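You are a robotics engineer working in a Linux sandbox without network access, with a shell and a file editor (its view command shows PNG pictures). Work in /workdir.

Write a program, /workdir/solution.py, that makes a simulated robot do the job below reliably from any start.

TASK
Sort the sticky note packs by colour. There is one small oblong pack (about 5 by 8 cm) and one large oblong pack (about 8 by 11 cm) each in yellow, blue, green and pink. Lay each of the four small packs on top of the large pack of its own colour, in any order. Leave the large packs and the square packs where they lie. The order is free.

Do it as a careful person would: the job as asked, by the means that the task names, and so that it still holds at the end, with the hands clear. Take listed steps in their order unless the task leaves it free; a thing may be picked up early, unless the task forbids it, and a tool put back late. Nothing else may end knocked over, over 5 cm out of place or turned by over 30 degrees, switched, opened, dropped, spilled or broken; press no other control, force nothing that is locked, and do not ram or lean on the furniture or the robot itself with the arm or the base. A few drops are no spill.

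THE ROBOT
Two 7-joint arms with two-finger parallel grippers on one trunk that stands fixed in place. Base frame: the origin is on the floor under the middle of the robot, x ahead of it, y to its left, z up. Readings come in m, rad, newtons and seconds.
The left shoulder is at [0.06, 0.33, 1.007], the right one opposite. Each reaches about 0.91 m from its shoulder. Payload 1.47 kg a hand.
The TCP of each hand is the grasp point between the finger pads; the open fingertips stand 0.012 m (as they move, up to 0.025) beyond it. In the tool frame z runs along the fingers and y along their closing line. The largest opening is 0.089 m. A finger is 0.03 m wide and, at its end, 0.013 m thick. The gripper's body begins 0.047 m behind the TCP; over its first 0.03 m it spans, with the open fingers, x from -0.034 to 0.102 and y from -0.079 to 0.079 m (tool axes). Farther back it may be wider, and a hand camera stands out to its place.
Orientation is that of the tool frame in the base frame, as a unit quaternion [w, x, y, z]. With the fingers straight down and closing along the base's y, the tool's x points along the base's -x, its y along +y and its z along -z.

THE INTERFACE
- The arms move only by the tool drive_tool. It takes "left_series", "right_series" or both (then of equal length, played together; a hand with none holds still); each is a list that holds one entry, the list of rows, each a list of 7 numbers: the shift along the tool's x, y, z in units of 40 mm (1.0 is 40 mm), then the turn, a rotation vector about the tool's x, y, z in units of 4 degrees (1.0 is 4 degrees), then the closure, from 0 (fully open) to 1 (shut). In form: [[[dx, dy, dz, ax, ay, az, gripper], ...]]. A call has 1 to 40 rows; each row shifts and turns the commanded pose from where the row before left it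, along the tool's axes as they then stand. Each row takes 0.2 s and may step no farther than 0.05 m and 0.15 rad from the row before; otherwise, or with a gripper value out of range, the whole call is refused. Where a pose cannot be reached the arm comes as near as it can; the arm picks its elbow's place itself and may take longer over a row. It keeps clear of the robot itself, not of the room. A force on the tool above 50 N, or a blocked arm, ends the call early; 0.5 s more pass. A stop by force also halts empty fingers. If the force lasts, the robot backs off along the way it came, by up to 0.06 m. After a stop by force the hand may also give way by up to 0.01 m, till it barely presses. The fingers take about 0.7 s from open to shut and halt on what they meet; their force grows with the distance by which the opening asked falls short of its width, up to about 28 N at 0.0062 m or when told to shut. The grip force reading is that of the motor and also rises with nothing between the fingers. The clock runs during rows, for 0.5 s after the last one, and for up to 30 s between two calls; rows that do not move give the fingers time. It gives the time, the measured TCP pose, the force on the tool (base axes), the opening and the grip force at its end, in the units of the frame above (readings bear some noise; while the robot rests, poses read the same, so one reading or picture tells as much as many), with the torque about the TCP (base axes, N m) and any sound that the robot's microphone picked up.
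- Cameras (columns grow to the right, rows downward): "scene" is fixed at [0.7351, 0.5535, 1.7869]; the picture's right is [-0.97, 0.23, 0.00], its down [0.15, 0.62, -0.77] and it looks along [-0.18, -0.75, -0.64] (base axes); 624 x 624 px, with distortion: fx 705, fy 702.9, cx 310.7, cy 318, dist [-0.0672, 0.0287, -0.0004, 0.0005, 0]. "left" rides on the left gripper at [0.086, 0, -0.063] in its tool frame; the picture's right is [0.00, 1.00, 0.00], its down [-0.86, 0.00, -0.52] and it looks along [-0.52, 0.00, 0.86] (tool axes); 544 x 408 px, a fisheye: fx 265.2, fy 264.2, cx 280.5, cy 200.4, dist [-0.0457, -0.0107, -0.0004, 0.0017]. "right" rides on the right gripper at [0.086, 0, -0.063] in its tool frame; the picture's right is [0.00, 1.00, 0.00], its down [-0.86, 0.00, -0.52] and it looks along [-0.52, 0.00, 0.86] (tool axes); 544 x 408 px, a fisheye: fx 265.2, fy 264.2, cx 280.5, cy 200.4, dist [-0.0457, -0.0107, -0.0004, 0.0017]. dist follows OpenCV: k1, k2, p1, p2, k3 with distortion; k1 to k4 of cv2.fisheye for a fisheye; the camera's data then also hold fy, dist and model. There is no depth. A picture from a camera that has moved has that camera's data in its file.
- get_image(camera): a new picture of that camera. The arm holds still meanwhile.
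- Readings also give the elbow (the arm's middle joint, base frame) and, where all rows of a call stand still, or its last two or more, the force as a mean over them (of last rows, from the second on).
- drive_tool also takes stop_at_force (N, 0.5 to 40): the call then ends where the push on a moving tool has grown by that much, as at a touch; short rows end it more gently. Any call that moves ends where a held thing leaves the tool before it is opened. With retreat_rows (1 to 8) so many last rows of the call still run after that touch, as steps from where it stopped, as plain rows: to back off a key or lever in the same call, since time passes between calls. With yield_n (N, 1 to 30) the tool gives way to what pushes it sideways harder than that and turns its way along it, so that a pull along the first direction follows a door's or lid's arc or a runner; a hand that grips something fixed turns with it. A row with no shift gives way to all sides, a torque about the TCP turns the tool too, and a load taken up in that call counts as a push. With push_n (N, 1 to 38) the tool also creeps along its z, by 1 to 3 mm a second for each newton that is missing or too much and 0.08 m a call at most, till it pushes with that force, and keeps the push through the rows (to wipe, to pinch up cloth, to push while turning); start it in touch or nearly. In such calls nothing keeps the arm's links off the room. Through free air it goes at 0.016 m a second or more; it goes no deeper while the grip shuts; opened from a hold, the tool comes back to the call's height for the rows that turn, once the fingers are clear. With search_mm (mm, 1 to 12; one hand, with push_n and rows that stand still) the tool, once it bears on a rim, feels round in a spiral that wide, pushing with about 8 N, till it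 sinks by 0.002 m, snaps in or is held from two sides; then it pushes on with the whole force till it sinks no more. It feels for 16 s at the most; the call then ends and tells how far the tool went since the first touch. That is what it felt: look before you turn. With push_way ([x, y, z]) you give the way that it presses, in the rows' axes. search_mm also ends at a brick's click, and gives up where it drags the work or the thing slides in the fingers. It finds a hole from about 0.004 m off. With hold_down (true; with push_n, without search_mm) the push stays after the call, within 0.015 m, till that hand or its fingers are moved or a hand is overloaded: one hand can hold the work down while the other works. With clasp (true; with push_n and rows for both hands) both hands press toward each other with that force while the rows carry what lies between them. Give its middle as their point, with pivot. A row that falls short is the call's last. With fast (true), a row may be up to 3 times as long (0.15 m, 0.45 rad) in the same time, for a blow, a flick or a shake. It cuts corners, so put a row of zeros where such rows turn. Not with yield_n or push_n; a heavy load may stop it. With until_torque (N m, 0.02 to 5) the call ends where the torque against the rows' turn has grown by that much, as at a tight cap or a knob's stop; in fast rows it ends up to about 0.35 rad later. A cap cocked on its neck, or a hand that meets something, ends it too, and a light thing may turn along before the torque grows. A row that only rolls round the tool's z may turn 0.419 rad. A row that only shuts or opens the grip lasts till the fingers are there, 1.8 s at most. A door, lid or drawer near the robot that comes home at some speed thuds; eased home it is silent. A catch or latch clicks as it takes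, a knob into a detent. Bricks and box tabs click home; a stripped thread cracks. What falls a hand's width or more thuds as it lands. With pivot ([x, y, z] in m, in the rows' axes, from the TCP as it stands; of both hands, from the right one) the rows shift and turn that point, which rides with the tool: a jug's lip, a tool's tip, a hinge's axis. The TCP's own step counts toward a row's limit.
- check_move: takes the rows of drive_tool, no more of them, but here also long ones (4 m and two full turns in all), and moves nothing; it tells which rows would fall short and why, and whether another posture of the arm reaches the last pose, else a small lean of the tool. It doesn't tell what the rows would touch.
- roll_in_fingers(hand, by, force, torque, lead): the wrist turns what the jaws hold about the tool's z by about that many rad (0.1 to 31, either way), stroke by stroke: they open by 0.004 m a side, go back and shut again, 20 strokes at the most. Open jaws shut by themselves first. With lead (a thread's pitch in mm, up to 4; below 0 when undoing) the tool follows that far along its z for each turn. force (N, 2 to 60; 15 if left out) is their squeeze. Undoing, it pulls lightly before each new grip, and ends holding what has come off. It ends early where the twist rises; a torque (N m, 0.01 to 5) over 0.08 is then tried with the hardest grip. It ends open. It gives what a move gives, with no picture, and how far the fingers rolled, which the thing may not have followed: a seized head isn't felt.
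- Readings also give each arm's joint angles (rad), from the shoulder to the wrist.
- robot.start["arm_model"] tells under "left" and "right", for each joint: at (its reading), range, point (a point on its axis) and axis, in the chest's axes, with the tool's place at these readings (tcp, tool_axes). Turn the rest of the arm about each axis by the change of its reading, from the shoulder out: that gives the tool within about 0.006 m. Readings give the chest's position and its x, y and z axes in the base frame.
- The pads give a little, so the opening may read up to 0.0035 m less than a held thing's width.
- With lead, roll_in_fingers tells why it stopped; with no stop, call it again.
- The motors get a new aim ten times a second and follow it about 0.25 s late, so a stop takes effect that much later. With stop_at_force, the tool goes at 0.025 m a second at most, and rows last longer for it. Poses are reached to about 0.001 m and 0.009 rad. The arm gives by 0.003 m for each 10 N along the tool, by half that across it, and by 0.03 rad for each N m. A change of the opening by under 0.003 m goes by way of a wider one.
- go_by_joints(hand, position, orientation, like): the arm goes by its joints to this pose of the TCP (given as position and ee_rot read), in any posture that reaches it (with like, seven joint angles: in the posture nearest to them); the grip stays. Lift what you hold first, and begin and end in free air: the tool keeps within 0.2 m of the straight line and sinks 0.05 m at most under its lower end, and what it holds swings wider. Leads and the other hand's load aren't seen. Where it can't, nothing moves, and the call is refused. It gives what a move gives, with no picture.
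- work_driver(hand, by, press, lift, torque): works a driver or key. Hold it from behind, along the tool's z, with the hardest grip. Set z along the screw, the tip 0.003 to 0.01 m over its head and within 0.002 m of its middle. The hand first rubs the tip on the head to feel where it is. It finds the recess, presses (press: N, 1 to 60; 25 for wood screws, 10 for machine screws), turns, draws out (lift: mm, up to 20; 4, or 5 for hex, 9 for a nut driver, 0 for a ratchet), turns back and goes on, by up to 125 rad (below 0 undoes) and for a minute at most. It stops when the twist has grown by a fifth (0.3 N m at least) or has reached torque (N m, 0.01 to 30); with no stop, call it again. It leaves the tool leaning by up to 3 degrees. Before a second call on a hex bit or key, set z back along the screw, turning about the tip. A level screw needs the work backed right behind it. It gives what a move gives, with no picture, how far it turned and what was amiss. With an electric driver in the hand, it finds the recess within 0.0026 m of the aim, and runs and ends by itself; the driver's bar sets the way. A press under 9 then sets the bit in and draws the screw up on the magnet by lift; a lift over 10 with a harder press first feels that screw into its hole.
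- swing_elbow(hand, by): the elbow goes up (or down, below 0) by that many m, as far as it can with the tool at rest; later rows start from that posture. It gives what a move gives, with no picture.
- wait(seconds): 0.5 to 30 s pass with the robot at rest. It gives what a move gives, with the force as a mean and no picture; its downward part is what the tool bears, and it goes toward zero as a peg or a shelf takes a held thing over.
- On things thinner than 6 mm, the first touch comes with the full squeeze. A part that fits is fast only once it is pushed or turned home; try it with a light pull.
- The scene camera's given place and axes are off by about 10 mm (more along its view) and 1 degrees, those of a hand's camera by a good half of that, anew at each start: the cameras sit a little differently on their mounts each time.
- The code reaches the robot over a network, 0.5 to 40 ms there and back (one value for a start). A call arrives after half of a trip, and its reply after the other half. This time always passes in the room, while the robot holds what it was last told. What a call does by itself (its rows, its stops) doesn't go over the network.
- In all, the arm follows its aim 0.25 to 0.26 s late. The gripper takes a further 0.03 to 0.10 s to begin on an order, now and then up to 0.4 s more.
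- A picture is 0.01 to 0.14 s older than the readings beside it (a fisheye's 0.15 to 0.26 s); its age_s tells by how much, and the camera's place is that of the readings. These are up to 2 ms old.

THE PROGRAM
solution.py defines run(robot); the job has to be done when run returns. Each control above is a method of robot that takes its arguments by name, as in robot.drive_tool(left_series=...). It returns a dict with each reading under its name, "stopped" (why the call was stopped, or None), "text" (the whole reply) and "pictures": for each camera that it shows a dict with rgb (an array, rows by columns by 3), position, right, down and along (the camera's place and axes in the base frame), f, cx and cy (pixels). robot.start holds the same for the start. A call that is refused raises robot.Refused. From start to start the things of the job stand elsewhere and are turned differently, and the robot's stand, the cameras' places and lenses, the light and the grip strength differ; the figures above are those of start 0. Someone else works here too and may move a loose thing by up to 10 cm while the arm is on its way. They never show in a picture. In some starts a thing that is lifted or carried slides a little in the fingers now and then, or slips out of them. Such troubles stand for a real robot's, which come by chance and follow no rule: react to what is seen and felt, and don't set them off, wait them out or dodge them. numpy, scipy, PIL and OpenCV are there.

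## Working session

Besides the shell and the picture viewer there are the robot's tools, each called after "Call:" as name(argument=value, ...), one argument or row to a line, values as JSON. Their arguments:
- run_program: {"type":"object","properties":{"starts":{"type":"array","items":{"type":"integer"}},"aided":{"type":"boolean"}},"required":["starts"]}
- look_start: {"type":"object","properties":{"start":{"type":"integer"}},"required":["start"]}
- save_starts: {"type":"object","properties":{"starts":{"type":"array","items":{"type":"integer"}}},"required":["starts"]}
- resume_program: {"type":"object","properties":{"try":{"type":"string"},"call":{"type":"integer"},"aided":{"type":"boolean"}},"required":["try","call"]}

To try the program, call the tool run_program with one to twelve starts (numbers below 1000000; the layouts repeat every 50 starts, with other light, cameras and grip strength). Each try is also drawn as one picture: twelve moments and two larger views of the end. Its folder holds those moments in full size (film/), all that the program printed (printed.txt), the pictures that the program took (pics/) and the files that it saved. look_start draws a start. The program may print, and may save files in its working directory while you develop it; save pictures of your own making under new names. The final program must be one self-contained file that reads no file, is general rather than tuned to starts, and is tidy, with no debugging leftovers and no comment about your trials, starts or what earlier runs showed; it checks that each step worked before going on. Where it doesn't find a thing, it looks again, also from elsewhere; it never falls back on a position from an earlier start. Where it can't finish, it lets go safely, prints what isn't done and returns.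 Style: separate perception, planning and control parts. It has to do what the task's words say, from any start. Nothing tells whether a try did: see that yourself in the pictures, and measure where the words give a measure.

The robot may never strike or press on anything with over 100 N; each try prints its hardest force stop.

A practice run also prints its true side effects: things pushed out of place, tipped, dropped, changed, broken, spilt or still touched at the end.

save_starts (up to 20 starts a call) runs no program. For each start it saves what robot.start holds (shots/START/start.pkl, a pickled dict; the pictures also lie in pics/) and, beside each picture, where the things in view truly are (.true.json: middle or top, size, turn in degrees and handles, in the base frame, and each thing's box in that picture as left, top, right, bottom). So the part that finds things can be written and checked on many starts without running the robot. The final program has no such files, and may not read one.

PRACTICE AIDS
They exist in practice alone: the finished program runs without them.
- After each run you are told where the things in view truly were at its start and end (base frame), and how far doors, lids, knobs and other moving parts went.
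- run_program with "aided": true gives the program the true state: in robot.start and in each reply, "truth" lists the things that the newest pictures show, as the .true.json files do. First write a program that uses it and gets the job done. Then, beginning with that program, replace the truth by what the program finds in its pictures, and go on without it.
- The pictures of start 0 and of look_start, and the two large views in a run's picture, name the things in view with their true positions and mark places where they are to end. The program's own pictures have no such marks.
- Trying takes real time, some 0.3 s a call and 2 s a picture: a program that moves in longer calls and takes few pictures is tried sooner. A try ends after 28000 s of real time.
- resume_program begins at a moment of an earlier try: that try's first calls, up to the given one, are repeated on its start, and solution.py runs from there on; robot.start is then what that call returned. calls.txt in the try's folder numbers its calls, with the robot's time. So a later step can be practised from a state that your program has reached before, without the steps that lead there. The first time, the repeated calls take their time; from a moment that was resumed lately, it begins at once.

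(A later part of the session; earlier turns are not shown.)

```bash
cd /workdir; wc -l src/*.py hook.py; cat src/a_head.py; cat build.sh
```

```text
    67 src/a_head.py
   474 src/b_perception.py
   246 src/c_world.py
   592 src/d_planning.py
   601 src/e_control.py
    94 hook.py
  2074 total
"""Lay each small sticky note pack on the large pack of its own colour.

Perception  finds the packs and the shelf in the pictures and keeps a map of them.
Planning    picks hands, grasps and paths that are in reach and clear of the room.
Control     moves the arms, checks every step and recovers from slips.

Lengths are in m and angles in rad, in the base frame, unless noted.
"""
import itertools
from contextlib import suppress
from dataclasses import dataclass, replace

import cv2
import numpy as np
from scipy.optimize import least_squares, linprog
from scipy.spatial.transform import Rotation

HANDS = ("left", "right")
COLOURS = ("yellow", "blue", "green", "pink")
UP = np.array([0.0, 0.0, 1.0])
DEG = np.pi / 180

# The packs: length and width of the coloured top, thickness, and how far the wrapper stands out.
SIZES = {"small": (0.076, 0.051), "square": (0.076, 0.076), "large": (0.102, 0.076)}
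THICKNESS = 0.010
WRAPPER = 0.002
BACKING = 0.007
NOMINAL_COUNTER_HEIGHT = 0.92

# The gripper, in the tool frame.
MAX_OPENING = 0.089
FINGER_HALF_WIDTH = 0.015
FINGER_THICKNESS = 0.013
GRIP_WIDTH = SIZES["small"][1] + 2 * WRAPPER


def wrap(angle, period=2 * np.pi):
    return (angle + period / 2) % period - period / 2


def direction(angle):
    return np.array([np.cos(angle), np.sin(angle)])


def bearing(vector):
    return np.arctan2(vector[..., 1], vector[..., 0])


def turned(heading, roll=0.0, pitch=0.0):
    """Axes turned about the vertical, then about their own x, then about their own y."""
    angles = np.array(np.broadcast_arrays(heading, roll, pitch), float)
    (ch, cr, cp), (sh, sr, sp) = np.cos(angles), np.sin(angles)
    axes = np.array([[ch * cp - sh * sr * sp, -sh * cr, ch * sp + sh * sr * cp],
                     [sh * cp + ch * sr * sp, ch * cr, sh * sp - ch * sr * cp],
                     [-cr * sp, sr, cr * cp]])
    return axes.transpose(*range(2, axes.ndim), 0, 1)


def fingertip_reach(opening):
    """How far the fingertips stand beyond the TCP; they swing forward as they close."""
    link = 0.055
    sine = 0.645 - (MAX_OPENING - opening) / 2 / link
    return 0.0125 + link * (np.sqrt(1 - sine ** 2) - 0.764)


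def box_points(xs, ys, zs):
    return np.array(list(itertools.product(xs, ys, zs)), float)
#!/bin/sh
cd /workdir
cat src/[a-e]_*.py > solution.py
[ "$1" = dev ] && cat hook.py >> solution.py
python3 -c "import ast;ast.parse(open('solution.py').read())"
```

```bash
cd /workdir; cat src/d_planning.py
```

```text
# ======================================================================================
# Planning
# ======================================================================================
# A tool pose is the pinch point (the fingertips' lower corner when they hold a small pack), then
# heading, roll and pitch. The tool always leans back, camera uppermost: that lengthens the reach,
# keeps the hand off the back panel and lets the camera look straight down.

FINGERS_DOWN = np.diag([1.0, -1.0, -1.0])
PINCH = np.array([-FINGER_HALF_WIDTH, 0.0, fingertip_reach(GRIP_WIDTH)])
CAMERA = np.array([0.086, 0.0, -0.063])
CAMERA_TILT = 31 * DEG
HAND_OUTLINE = np.concatenate([
    box_points([-0.012, 0.012], [-0.088, -0.07, 0.07, 0.088], [-0.075, -0.045]),    # knuckles
    box_points([-0.018, 0.018], [-0.062, 0.062], [-0.04, -0.015]),                  # finger links
    box_points([-0.036, 0.036], [-0.055, 0.055], [-0.15, -0.095, -0.04]),           # body
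    box_points([-0.061], [-0.02, 0.02], [-0.117, -0.073]),                          # box on its back
    box_points([0.114], [-0.016, 0.016], [-0.08]),                                  # camera
    box_points([0.102], [-0.016, 0.016], [-0.05]),
    box_points([-0.04, 0.04], [-0.05, 0.05], [-0.29, -0.22]),                       # wrist
])
ARM_RADIUS = 0.06
MARGIN = 0.005
CARRY_HEIGHT = 0.032        # of a carried pack's underside
TRAVEL_HEIGHT = 0.05        # of empty fingers
LANE = 0.175                # depth at which packs are carried along the shelf
STAND_OFF = 0.11            # a carried pack stops this far before its place, so that both are in view


def tool_frame(poses):
    """TCP positions and tool axes of tool poses."""
    axes = turned(poses[..., 3], poses[..., 4], poses[..., 5]) @ FINGERS_DOWN
    return poses[..., :3] - axes @ PINCH, axes


def tool_pose(position, axes):
    return np.r_[position + axes @ PINCH, Rotation.from_matrix(axes @ FINGERS_DOWN).as_euler("ZXY")]


def tool_points(poses, points):
    position, axes = tool_frame(poses)
    return position[..., None, :] + points @ np.swapaxes(axes, -1, -2)


def finger_points(narrow, wide):
    """The lower edges of both fingers, over all that they sweep between two openings."""
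    tip = fingertip_reach(narrow)
    span = np.linspace(narrow / 2 + 0.001, wide / 2 + FINGER_THICKNESS, 4)
    span = np.r_[span, -span]
    return np.concatenate([box_points(np.linspace(-1, 1, 7) * FINGER_HALF_WIDTH, span, [tip]),
                           box_points([-FINGER_HALF_WIDTH], span, tip - np.linspace(0.005, 0.025, 5))])


def moved(pose, shift=(0, 0), up=0.0, turn=0.0):
    return pose + np.r_[shift, up, turn, 0, 0]


def interpolate(path, step, turn):
    """Poses along a path of waypoints, the first one left out."""
    poses = []
    for start, end in zip(path, path[1:]):
        swing = np.linalg.norm(end[3:] - start[3:])
        length = np.linalg.norm(end[:3] - start[:3]) + np.linalg.norm(PINCH) * swing
        count = int(np.ceil(max(length / step, swing / turn, 1)))
        poses.append(np.linspace(start, end, count + 1)[1:])
    return np.concatenate(poses)


@dataclass
class Grip:
    """How a small pack sits in the hand: the tool's lean to it, and the pinch point in its frame."""
    lean: float
    pinch: np.ndarray

    def tool_at(self, poses):
        axes = turned(poses[..., 3], poses[..., 4], poses[..., 5])
        return np.concatenate([poses[..., :3] + axes @ self.pinch, poses[..., 3:] - [0, 0, self.lean]], axis=-1)

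    def pack_at(self, poses):
        angles = poses[..., 3:] + [0, 0, self.lean]
        axes = turned(angles[..., 0], angles[..., 1], angles[..., 2])
        return np.concatenate([poses[..., :3] - axes @ self.pinch, angles], axis=-1)


@dataclass
class Grasp:
    hand: str
    grip: Grip
    pose: np.ndarray
    opening: float
    cost: float


@dataclass
class Transfer:
    """Pick a small pack up and lay it down: on its large pack, or at a spot from where that is possible."""
    grasp: Grasp
    spot: np.ndarray = None

    @property
    def hand(self):
        return self.grasp.hand

    @property
    def pose(self):
        return self.grasp.pose

    @property
    def opening(self):
        return self.grasp.opening


@dataclass
class Slide:
    """Press on a small pack with both fingertips and draw it to where it can be gripped."""
    hand: str
    pose: np.ndarray
    end: np.ndarray
    opening: float = 0.016


@dataclass
class Posture:
    angles: np.ndarray
    elbow: np.ndarray
    wrist: np.ndarray
    slack: np.ndarray       # how far the arm is from being fully stretched or from a joint's limit


def unit(vectors):
    return vectors / np.linalg.norm(vectors, axis=-1, keepdims=True)


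def dot(a, b):
    return np.sum(a * b, axis=-1)


class Reach:
    """One arm's natural postures: the elbow uppermost and the hand bent down from the forearm."""
    MIN_WRIST_BEND = -4 * DEG       # bent up any more, the wrist would have to flip over
    MAX_FOREARM_ROLL = 100 * DEG
    MAX_HAND_ROLL = 160 * DEG
    MAX_ELBOW_BEND = 175 * DEG

    def __init__(self, model, chest_position):
        points, axes = np.array(model["point"]), np.array(model["axis"])
        upper_arm, forearm, hand = points[3] - points[0], points[4] - points[3], model["tcp"] - points[4]
        self.shoulder = np.array(chest_position) + points[0]
        self.upper_arm, self.forearm = np.linalg.norm(upper_arm), np.linalg.norm(forearm)
        self.upper_arm_skew = np.arccos(abs(unit(upper_arm) @ unit(axes[2])))
        self.forearm_skew = np.arccos(abs(unit(forearm) @ unit(axes[4])))
        self.tool_length = hand @ model["tool_axes"][2]
        self.wrist_offset = np.linalg.norm(np.cross(hand, model["tool_axes"][2]))
        self.sense = np.sign(axes[0, 2])        # the two arms are mirror images

    def azimuth(self, points):
        return bearing(points[..., :2] - self.shoulder[:2])

    def outward(self, poses):
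        """The same poses, with headings counted from straight away from the shoulder."""
        poses = np.array(poses, float)
        azimuth = self.azimuth(poses)
        poses[..., 3] = azimuth + wrap(poses[..., 3] - azimuth)
        return poses

    def _triangle(self, wrist):
        """Azimuth of the arm, and how far the upper arm and the forearm lean from the vertical."""
        a, b, span = self.upper_arm, self.forearm, np.linalg.norm(wrist, axis=-1)
        lean = np.arccos(wrist[..., 2] / span)
        at_shoulder, at_wrist = np.arccos(np.clip([(span ** 2 + a * a - b * b) / (2 * a * span),
                                                   (span ** 2 + b * b - a * a) / (2 * b * span)], -1, 1))
        return bearing(wrist), lean - at_shoulder, lean + at_wrist + self.forearm_skew

    def posture(self, poses):
        position, axes = tool_frame(poses)
        along = axes[..., 2]
        flange = position - self.tool_length * along - self.shoulder
        offset = unit(flange - along * dot(flange, along)[..., None])       # from the wrist to the tool's axis
        for _ in range(5):
            wrist, pivot = flange - self.wrist_offset * offset, np.cross(offset, along)
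            azimuth, upper, lower = self._triangle(wrist)
            forearm = turned(azimuth, 0, lower)[..., 2]
            swing = dot(forearm, pivot) / (np.maximum(dot(forearm, offset), -0.1) + 0.3)
            offset = unit(offset + pivot * swing[..., None])
        hinge, shoulder_pitch = turned(azimuth)[..., 1], upper - self.upper_arm_skew
        forearm_roll = np.arctan2(dot(np.cross(hinge, pivot), forearm), dot(hinge, pivot))
        wrist_bend = np.arctan2(dot(forearm, offset), dot(forearm, along))
        twist = poses[..., 3] - self.azimuth(poses)
        hand_roll = wrap(np.arctan2(-dot(axes[..., 0], pivot), dot(axes[..., 0], offset)) + twist) - twist
        angles = np.stack([self.sense * azimuth, shoulder_pitch, 0 * azimuth, lower - shoulder_pitch,
                           self.sense * forearm_roll, wrist_bend, self.sense * hand_roll], axis=-1)
        play = np.minimum.reduce([wrist_bend - self.MIN_WRIST_BEND, self.MAX_FOREARM_ROLL - np.abs(forearm_roll),
                                  self.MAX_HAND_ROLL - np.abs(hand_roll), self.MAX_ELBOW_BEND - angles[..., 3]])
        slack = np.minimum(self.upper_arm + self.forearm - 0.004 - np.linalg.norm(wrist, axis=-1), 0.07 * play)
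        elbow = self.upper_arm * turned(azimuth, 0, upper)[..., 2]
        return Posture(angles, self.shoulder + elbow, self.shoulder + wrist, slack)


class Joints:
    """How the arm's joints move when the robot is left to pick the posture."""

    def __init__(self, model, chest_position):
        self.at, self.points, self.axes = (np.array(model[key]) for key in ("at", "point", "axis"))
        self.low, self.high = np.transpose(model["range"]) + [[6 * DEG], [-6 * DEG]]
        self.tcp, self.tool_axes = np.array(model["tcp"]), np.array(model["tool_axes"]).T
        self.chest = np.array(chest_position)

    def forward(self, angles):
        """The TCP, the tool's axes and the Jacobian."""
        turn, shift, points, axes = np.eye(3), self.chest, [], []
        steps = Rotation.from_rotvec(self.axes * (angles - self.at)[:, None]).as_matrix()
        for point, axis, step in zip(self.points, self.axes, steps):
            points.append(turn @ point + shift)
            axes.append(turn @ axis)
            turn = turn @ step
            shift = points[-1] - turn @ point
        tcp = turn @ self.tcp + shift
        return tcp, turn @ self.tool_axes, np.c_[np.cross(axes, tcp - points), axes].T

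    def nearest(self, angles, position, axes):
        """The posture for a tool frame that moves the joints least, as the robot itself picks it."""
        for _ in range(6):
            tcp, tool_axes, jacobian = self.forward(angles)
            error = np.r_[position - tcp, Rotation.from_matrix(axes @ tool_axes.T).as_rotvec()]
            angles = angles + jacobian.T @ np.linalg.solve(jacobian @ jacobian.T + 1e-3 * np.eye(6), error)
        return angles

    def rows_until_drift(self, angles, poses, postures, limit):
        """How many of the poses can be followed before a joint has drifted too far from the wished-for postures."""
        for count, (position, axes, wished) in enumerate(zip(*tool_frame(poses), postures)):
            angles = self.nearest(angles, position, axes)
            if np.abs(angles - wished).max() > limit:
                return count
        return len(poses)

    def toward(self, angles, wished, stray=0.004):
        """A posture nearer to the wished-for one with the tool where it is; the tool strays only a little on the way."""
        position, axes, _ = self.forward(angles)
        best = angles
        for share in 1 / np.arange(10, 0, -1):
            trial = self.nearest(best + share * (wished - best), position, axes)
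            off = max(np.linalg.norm(self.forward(q)[0] - position) for q in (trial, (angles + trial) / 2))
            if off > stray or (trial < np.minimum(self.low, angles)).any() or (trial > np.maximum(self.high, angles)).any():
                break
            best = trial
        return best


class Planner:
    LEANS = np.array([40, 35, 45, 30, 50, 22, 55, 12]) * DEG
    OFFSETS = (0.0, -0.008, 0.008, -0.016, -0.022)
    TWISTS = np.array([0, 11, -11, 22, -22]) * DEG      # the closing fingers turn a pack into line
    OPENINGS = np.array([0.078, 0.072, 0.067])
    EASY = 1.5                                          # cost of a grasp that leaves room for small errors

    def __init__(self, world, reaches):
        self.world, self.reaches = world, reaches
        self.placing_costs = {}

    # ---- single poses ----

    def margins(self, hand, poses):
        """The arm's slack, and how far hand and forearm stay from the fixtures; the fingertips may touch the counter."""
        shelf, counter, posture = self.world.shelf, self.world.height, self.reaches[hand].posture(poses)
        fingers = box_points([-FINGER_HALF_WIDTH, FINGER_HALF_WIDTH], [-0.052, 0.052], [PINCH[2]])
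        points = tool_points(poses, np.concatenate([fingers, HAND_OUTLINE]))
        forearm = np.linspace(posture.wrist, posture.elbow, 4, axis=-2)
        clearance = np.minimum.reduce([shelf.clearance(points, counter).min(axis=-1),
                                       points[..., len(fingers):, 2].min(axis=-1) - counter - THICKNESS,
                                       shelf.clearance(forearm, counter).min(axis=-1) - ARM_RADIUS,
                                       posture.wrist[..., 2] - counter - 2 * THICKNESS - ARM_RADIUS])
        return posture.slack, clearance - MARGIN

    def strain(self, hand, poses):
        """A cost that grows near the limits of reach and near the fixtures, and is infinite beyond them."""
        poses = self.reaches[hand].outward(poses)
        slack, clearance = self.margins(hand, poses)
        twist = poses[..., 3] - self.reaches[hand].azimuth(poses)
        cost = np.clip(1 - slack / 0.03, 0, None) + np.clip(1 - clearance / 0.015, 0, None) + 0.15 * twist ** 2
        return np.where((slack > 0) & (clearance > 0) & (np.abs(twist) < 140 * DEG), cost, np.inf)

    def rise_needed(self, points, obstacles, margin):
        """How far points must rise to be clear of the counter and of packs."""
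        rise = (self.world.height - points[..., 2]).max(axis=-1)
        for pack in obstacles:
            local = pack.local(points)
            inside = (np.abs(local[..., :2]) < pack.half + margin).all(axis=-1)
            rise = np.maximum(rise, np.where(inside, -local[..., 2], -np.inf).max(axis=-1))
        return rise

    def neighbours(self, small, near):
        return [p for p in self.world.packs if (p.kind, p.colour) != ("small", small.colour)
                and np.linalg.norm(p.xy - near[:2]) < 0.16]

    def supports(self, small):
        return [p for p in self.neighbours(small, small.xy) if len(small.overlap(p, WRAPPER))]

    def grasps(self, small, hands=HANDS, twists=(0.0,)):
        """All ways to grip a small pack across its width, the best first."""
        obstacles, found = self.neighbours(small, small.xy), []
        under = self.supports(small)
        leans, offsets = (a.ravel() for a in np.meshgrid(self.LEANS, self.OFFSETS))
        pinches = np.c_[offsets, 0 * offsets, 0 * offsets + 0.001 - THICKNESS]
        liking = 1.5 * np.abs(leans - 40 * DEG) + 40 * np.abs(offsets)
        for end, twist in itertools.product((0, np.pi), twists):
            gripped = small.axes @ turned(end + twist)
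            angles = Rotation.from_matrix(gripped).as_euler("ZXY")
            poses = np.c_[small.pose[:3] + pinches @ (small.axes @ turned(end)).T, angles - np.outer(leans, [0, 0, 1])]
            strains = {hand: np.maximum(self.strain(hand, poses), self.strain(hand, moved(poses, up=0.03)))
                       for hand in hands if self.reaches[hand].posture(self.reaches[hand].outward(poses)).slack.max() > 0}
            if all(np.isinf(strain).all() for strain in strains.values()):
< truncated lines 313-360 >
...self, small, margin, ignoring=()):
        """Whether a small pack can lie here, on the counter itself."""
        shelf, corners = self.world.shelf, small.corners()
        return (min(shelf.depth(corners).min(), shelf.along(corners).min()) > margin and
                not any(len(small.overlap(p, margin / 2)) for p in self.neighbours(small, small.xy) if p not in ignoring))

    # ---- what to do next with a pack ----

    def steps(self, small, large, hand_in_use):
        """Possible next steps for a small pack, the most direct first."""
        options = self.direct(small, large, twists=self.TWISTS)
        for _, grasp, goal in sorted(options, key=lambda o: o[0] + 0.7 * (o[1].hand != hand_in_use)):
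            if self.can_carry(grasp, goal):
                yield Transfer(grasp)
        yield from self.relays(small, large)
        yield from self.slides(small, large)

    def placing_hands(self, large):
        grips = [Grip(lean, np.array([offset, 0, -THICKNESS])) for lean in self.LEANS for offset in (0, min(self.OFFSETS))]
        return [hand for hand in HANDS if any(np.isfinite(self.placement(hand, grip, large)[0]) for grip in grips)]

    def relays(self, small, large):
        """Transfers to a free spot from where the pack can be taken on with another grip or the other hand."""
        grasps = self.grasps(small, twists=self.TWISTS)
        givers = sorted((g for hand in HANDS for g in [g for g in grasps if g.hand == hand][:5]), key=lambda g: g.cost)
        for there in self.relay_places(small, large, {g.hand for g in givers}) if givers else ():
            for grasp, turn in itertools.product(givers, (0, np.pi)):
                goal = self.reaches[grasp.hand].outward(moved(there.pose, turn=turn))
                if self.strain(grasp.hand, grasp.grip.tool_at(goal)) < 2 and self.can_carry(grasp, goal):
                    yield Transfer(grasp, goal)
                    break

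    def relay_places(self, small, large, giving_hands):
        """The small pack at free spots from where it can reach its large pack; the easy ones on its way come first."""
        shelf, takers, awkward = self.world.shelf, self.placing_hands(large), []

        def distance(spot, hands):
            return min((np.linalg.norm(spot - self.reaches[hand].shoulder[:2]) for hand in hands), default=np.inf)

        spots = [shelf.point(along, depth) for along in np.arange(0.06, shelf.length - 0.1, 0.03)
                 for depth in np.arange(0.11, shelf.table_depth, 0.03)]
        spots = [s for s in spots if shelf.carries(s) and max(distance(s, takers), distance(s, giving_hands)) < 0.86]
        spots.sort(key=lambda s: np.linalg.norm(s - small.xy) + np.linalg.norm(s - large.xy) + 2 * distance(s, takers))
        for spot, heading in itertools.product(spots, np.arange(0, 180, 20) * DEG):
            there = small.at([*spot, self.world.height + THICKNESS, heading, 0, 0])
            cost = self.taking_cost(there, large, takers) if self.is_free(there, 0.025) else np.inf
            if cost < self.EASY:
                yield there
            elif np.isfinite(cost):
                awkward.append((cost, there))
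        yield from (there for _, there in sorted(awkward, key=lambda option: option[0]))

    def taking_cost(self, small, large, hands, twists=(0.0,)):
        """What the grasp costs with which one of the hands takes a small pack straight to the large one."""
        options = self.direct(small, large, hands, twists)
        return options[0][1].cost if options and self.can_carry(*options[0][1:]) else np.inf

    def slides(self, small, large):
        """Slides after which the pack can be gripped with room to spare, the shortest first.

        A pack that lies on another is slid only a little, as it may drag that one along.
        """
        shelf, under, takers = self.world.shelf, self.supports(small), self.placing_hands(large)
        if any(p.dragged > 0.03 for p in under):
            return
        lengths, turns = ([0.02], [0]) if under else ([0.03, 0.05, 0.075, 0.1, 0.13], np.array([0, -30, 30]) * DEG)
        shifts = [length * direction(way) for length in lengths for way in shelf.facing + np.arange(0, 360, 20) * DEG]
        moves = []
        for shift, turn in sorted(itertools.product(shifts, turns), key=lambda m: np.linalg.norm(m[0]) + 0.07 * abs(m[1])):
            *way, there = map(small.at, np.linspace(small.pose, moved(small.pose, shift, turn=turn), 6)[1:])
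            if (shelf.carries(there.xy) and self.is_free(there, 0.01, under)
                    and all(self.is_free(pack, -0.003, under) for pack in way)):
                moves.append((shift, turn, there))
        tests = [lambda pack: self.taking_cost(pack, large, takers) < self.EASY,
                 lambda pack: self.taking_cost(pack, large, takers, self.TWISTS) < np.inf]
        if not self.grasps(small, twists=self.TWISTS):
            tests.append(lambda pack: self.grasps(pack, twists=self.TWISTS))
        for test, (shift, turn, there) in itertools.product(tests, moves):
            slide = self.slide(small, shift, turn) if test(there) else None
            if slide is not None:
                yield slide

    def slide(self, small, shift, turn):
        """The easiest way to make a slide; a pack that is barely in reach is touched at its near side."""
        options = []
        headings, leans = (a.ravel() for a in np.meshgrid(np.arange(-90, 91, 10) * DEG, self.LEANS))
        for (hand, reach), nearer in itertools.product(self.reaches.items(), (0.0,) if turn else (0.0, 0.018)):
            azimuth = reach.azimuth(small.xy)
            touch = small.on_top(-nearer * direction(azimuth - small.heading))
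            starts = np.c_[np.tile(touch, (len(leans), 1)), azimuth + headings, 0 * leans, -leans]
            ends = moved(starts, shift, turn=turn)
            costs = self.strain(hand, np.array([moved(starts, up=0.03), starts, (starts + ends) / 2, ends])).max(axis=0)
            costs += np.abs(leans - 40 * DEG) + 50 * nearer
            best = costs.argmin()
            options.append((costs[best], Slide(hand, starts[best], ends[best])))
        cost, slide = min(options, key=lambda option: option[0])
        return slide if np.isfinite(cost) else None

    # ---- paths ----

    def is_clear(self, hand, path, spare=0.0):
        """Whether a path is in reach, if need be with slack to spare, and clear; it may leave a start that is not."""
        slack, clearance = self.margins(hand, np.concatenate([path[:1], interpolate(path, 0.015, 0.1)]))
        return (slack.min() > min(spare, slack[0], max(slack[-1], 0)) - 0.002
                and clearance.min() > min(0, clearance[0]) - 0.002)

    def clear_paths(self, hand, paths):
        """Those of the paths that are clear; first the ones that keep the arm well within its limits."""
        tight = []
        for path in paths:
            if self.is_clear(hand, path, spare=0.018):
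                yield path
            elif self.is_clear(hand, path):
                tight.append(path)
        yield from tight

    def lifted(self, grasp):
        """Tool poses that lift a gripped pack and bring it level."""
        pack = grasp.grip.pack_at(grasp.pose)
        back = -0.01 * self.world.shelf.inward * (self.world.shelf.depth(pack) < 0.08)
        height = max(self.world.height + CARRY_HEIGHT + THICKNESS, pack[2] + 0.015)
        return [moved(grasp.pose, back / 3, up=0.01), grasp.grip.tool_at(np.r_[pack[:2] + back, height, pack[3], 0, 0])]

    def stand_off(self, goal):
        """Where the carried pack stops, before its place, for a last look."""
        shelf = self.world.shelf
        spot = goal[:2] - STAND_OFF * direction(goal[3])
        along, depth = shelf.along(spot), shelf.depth(spot)
        if not shelf.carries(spot) or along < 0.06:
            spot = shelf.point(max(along, 0.06), min(depth, shelf.SAFE_DEPTH - 0.02))
        return np.r_[spot, self.world.height + CARRY_HEIGHT + THICKNESS, goal[3], 0, 0]

    def can_carry(self, grasp, goal):
        paths = self.carry_paths(grasp.hand, grasp.grip, self.lifted(grasp)[-1], self.stand_off(goal))
        path = next((path for path in paths if self.is_clear(grasp.hand, path)), None)
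        return path is not None and self.is_clear(grasp.hand, self.lowering(grasp.grip, path[-1], goal))

    def lowering(self, grip, start, goal):
        """Tool path from the stand-off to just above the pack's place."""
        over = moved(goal, up=0.008)
        before = moved(goal, 0.15 * (grip.pack_at(start) - goal)[:2], up=0.02)
        return [start, grip.tool_at(before), grip.tool_at(over)]

    def carry_paths(self, hand, grip, start, goal):
        """Low tool paths that keep the held pack over the shelf or the table, the shortest first."""
        shelf, first = self.world.shelf, grip.pack_at(start)
        onward = np.sign(shelf.along(goal) - shelf.along(first))
        corner = [shelf.point(shelf.table_start + 0.005, shelf.SAFE_DEPTH - 0.005), shelf.point(shelf.table_start - 0.08, LANE)]
        routes = [[], corner[:1], corner, corner[::-1]]
        routes += [[shelf.point(shelf.along(first) + onward * ahead, depth)]
                   for ahead in (0.06, 0.0) for depth in (LANE - 0.04, LANE, LANE + 0.04)]
        routes = [np.array([first[:2], *route, goal[:2]]) for route in routes]

        def risk(route):
            spots = interpolate([np.r_[spot, 0, 0, 0, 0] for spot in route], 0.01, 1)
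            spots = spots[np.linalg.norm(spots[:, :2] - first[:2], axis=1) > (0 if shelf.carries(first) else 0.07)]
            near_edge = (shelf.depth(spots) > LANE + 0.02) & (shelf.along(spots) < shelf.table_start - 0.03)
            return len(spots) + near_edge.sum() + 1000 * (~shelf.carries(spots)).sum()

        for route in sorted((r for r in routes if risk(r) < 1000), key=risk):
            travelled = np.r_[0, np.cumsum(np.linalg.norm(np.diff(route, axis=0), axis=1))] + 1e-9 * np.arange(len(route))
            for begin, end in ((0, 0.6), (0, 1), (0.3, 1), (0, 0.25), (0, 0.001), (0.7, 1), (0.999, 1)):
                marks = np.unique(np.r_[travelled, np.array([begin, end]) * travelled[-1], np.arange(0, travelled[-1] - 0.03, 0.06)])
                share = np.clip((marks / travelled[-1] - begin) / (end - begin), 0, 1)
                poses = first + share[:, None] * (goal - first)
                poses[:, :2] = np.transpose([np.interp(marks, travelled, route[:, k]) for k in range(2)])
                poses[:, [2, 4, 5]] = goal[[2, 4, 5]]
                yield [start, *grip.tool_at(self.tipped(hand, grip, poses[1:]))]

    def tipped(self, hand, grip, poses):
        """Poses of a carried pack, tipped forward where the wrist would be nearly straight and there is room for it."""
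        tools = grip.tool_at(poses)
        bend, room = self.reaches[hand].posture(tools).angles[:, 5], self.margins(hand, tools)[1]
        pitch = np.clip(np.minimum(22 * DEG - bend, room / 0.17), 0, 22 * DEG)
        return poses + np.outer(pitch, [0, 0, SIZES["small"][0] / 2, 0, 0, 1])

    def drawn_back(self, hand, pose):
        """A pose above and behind this one, with room to turn the hand."""
        shelf, shoulder = self.world.shelf, self.reaches[hand].shoulder[:2]
        spot = pose[:2] - shelf.inward * max(0, 0.17 + shelf.doubt - shelf.depth(pose))
        radius = np.linalg.norm(spot - shoulder)
        spot = shoulder + (spot - shoulder) * np.clip(radius, 0.42, 0.6) / radius
        return np.r_[spot, max(pose[2], self.world.height + 0.18), pose[3], 0, max(pose[5], -35 * DEG)]

    def travel_paths(self, hand, start, goal):
        """Paths of an empty hand, the shortest first."""
        reach, level = self.reaches[hand], self.world.height + TRAVEL_HEIGHT
        rise, fall = (moved(pose, up=max(0, level - pose[2])) for pose in (start, goal))
        rise[:2] += 0.4 * (rise[2] - start[2]) * self.homeward(hand, start)
        fall[:2] += 0.4 * (fall[2] - goal[2]) * self.homeward(hand, goal)
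        leave, arrive = self.drawn_back(hand, rise), self.drawn_back(hand, fall)
        middle = (leave + arrive) / 2
        middle[:2] = reach.shoulder[:2] + 0.45 * direction(reach.azimuth(middle))
        middle[2] += 0.05
        for via in ([], [arrive], [leave], [leave, arrive], [leave, middle, arrive]):
            path = [start, rise, *via, fall, goal]
            yield [start] + [b for a, b in zip(path, path[1:-1]) if np.abs(a - b).max() > 1e-6 < np.abs(b - goal).max()] + [goal]

    def homeward(self, hand, pose):
        return -direction(self.reaches[hand].azimuth(pose))

    def hover(self, hand, pose):
        """A pose over a pack from where the camera sees it and its surroundings."""
        level = pose * [1, 1, 1, 1, 0, 1]
        options = np.array([moved(level, home * self.homeward(hand, pose) - back * direction(pose[3]), up=0.055)
                            for home in (0, 0.02, 0.04, 0.06) for back in (0.035, 0.05, 0.02, 0)])
        return options[np.isfinite(self.strain(hand, options)).argmax()]

    def viewpoints(self, hand, target, height, turn=0.0, lean=35 * DEG, aside=0.0):
        """Poses from which the hand's camera sees a spot, as near as may be to the wished-for one, with their costs."""
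        reach, shelf = self.reaches[hand], self.world.shelf
        azimuth = reach.azimuth(target)
        turns, leans, backs, outs = (a.ravel() for a in np.meshgrid(
            np.arange(-60, 61, 15) * DEG, np.array([-10, 0, 10, 20]) * DEG, np.arange(0, 0.31, 0.03), np.arange(0, 0.21, 0.04)))
        headings, leans = azimuth + turn + turns, lean + leans
        ahead = height * np.tan(lean - CAMERA_TILT + 6 * DEG) * direction(headings).T
        cameras = np.c_[target[:2] + aside * shelf.along_axis - ahead - np.outer(backs, direction(azimuth))
                        - np.outer(outs, shelf.inward), np.full(len(backs), self.world.height + height)]
        axes = turned(headings, 0, -leans) @ FINGERS_DOWN
        poses = np.c_[cameras + axes @ (PINCH - CAMERA), headings, 0 * leans, -leans]
        sight = np.einsum("ni,nij->nj", np.r_[target[:2], self.world.height] - cameras, axes)
        upward = np.arctan2(sight[:, 0], sight[:, 2]) + CAMERA_TILT
        sideways = np.arcsin(sight[:, 1] / np.linalg.norm(sight, axis=1))
        costs = 0.3 * self.strain(hand, poses) + np.abs(turns) + np.abs(leans - lean) + 2 * (backs + outs) / height
        costs[(upward < -8 * DEG) | (upward > 30 * DEG) | (np.abs(sideways) > 38 * DEG)] = np.inf
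        costs[poses[:, 2] < self.world.height + TRAVEL_HEIGHT] = np.inf
        return [(costs[i], poses[i]) for i in np.argsort(costs)[:40:8] if np.isfinite(costs[i])]

    def rest(self, hand):
        """Where an idle hand waits, out of the other's way and above everything."""
        shoulder = self.reaches[hand].shoulder
        way = np.sign(shoulder[1]) * 25 * DEG
        return np.r_[shoulder[:2] + 0.36 * direction(way), self.world.height + 0.29, way, 0, -15 * DEG]
```

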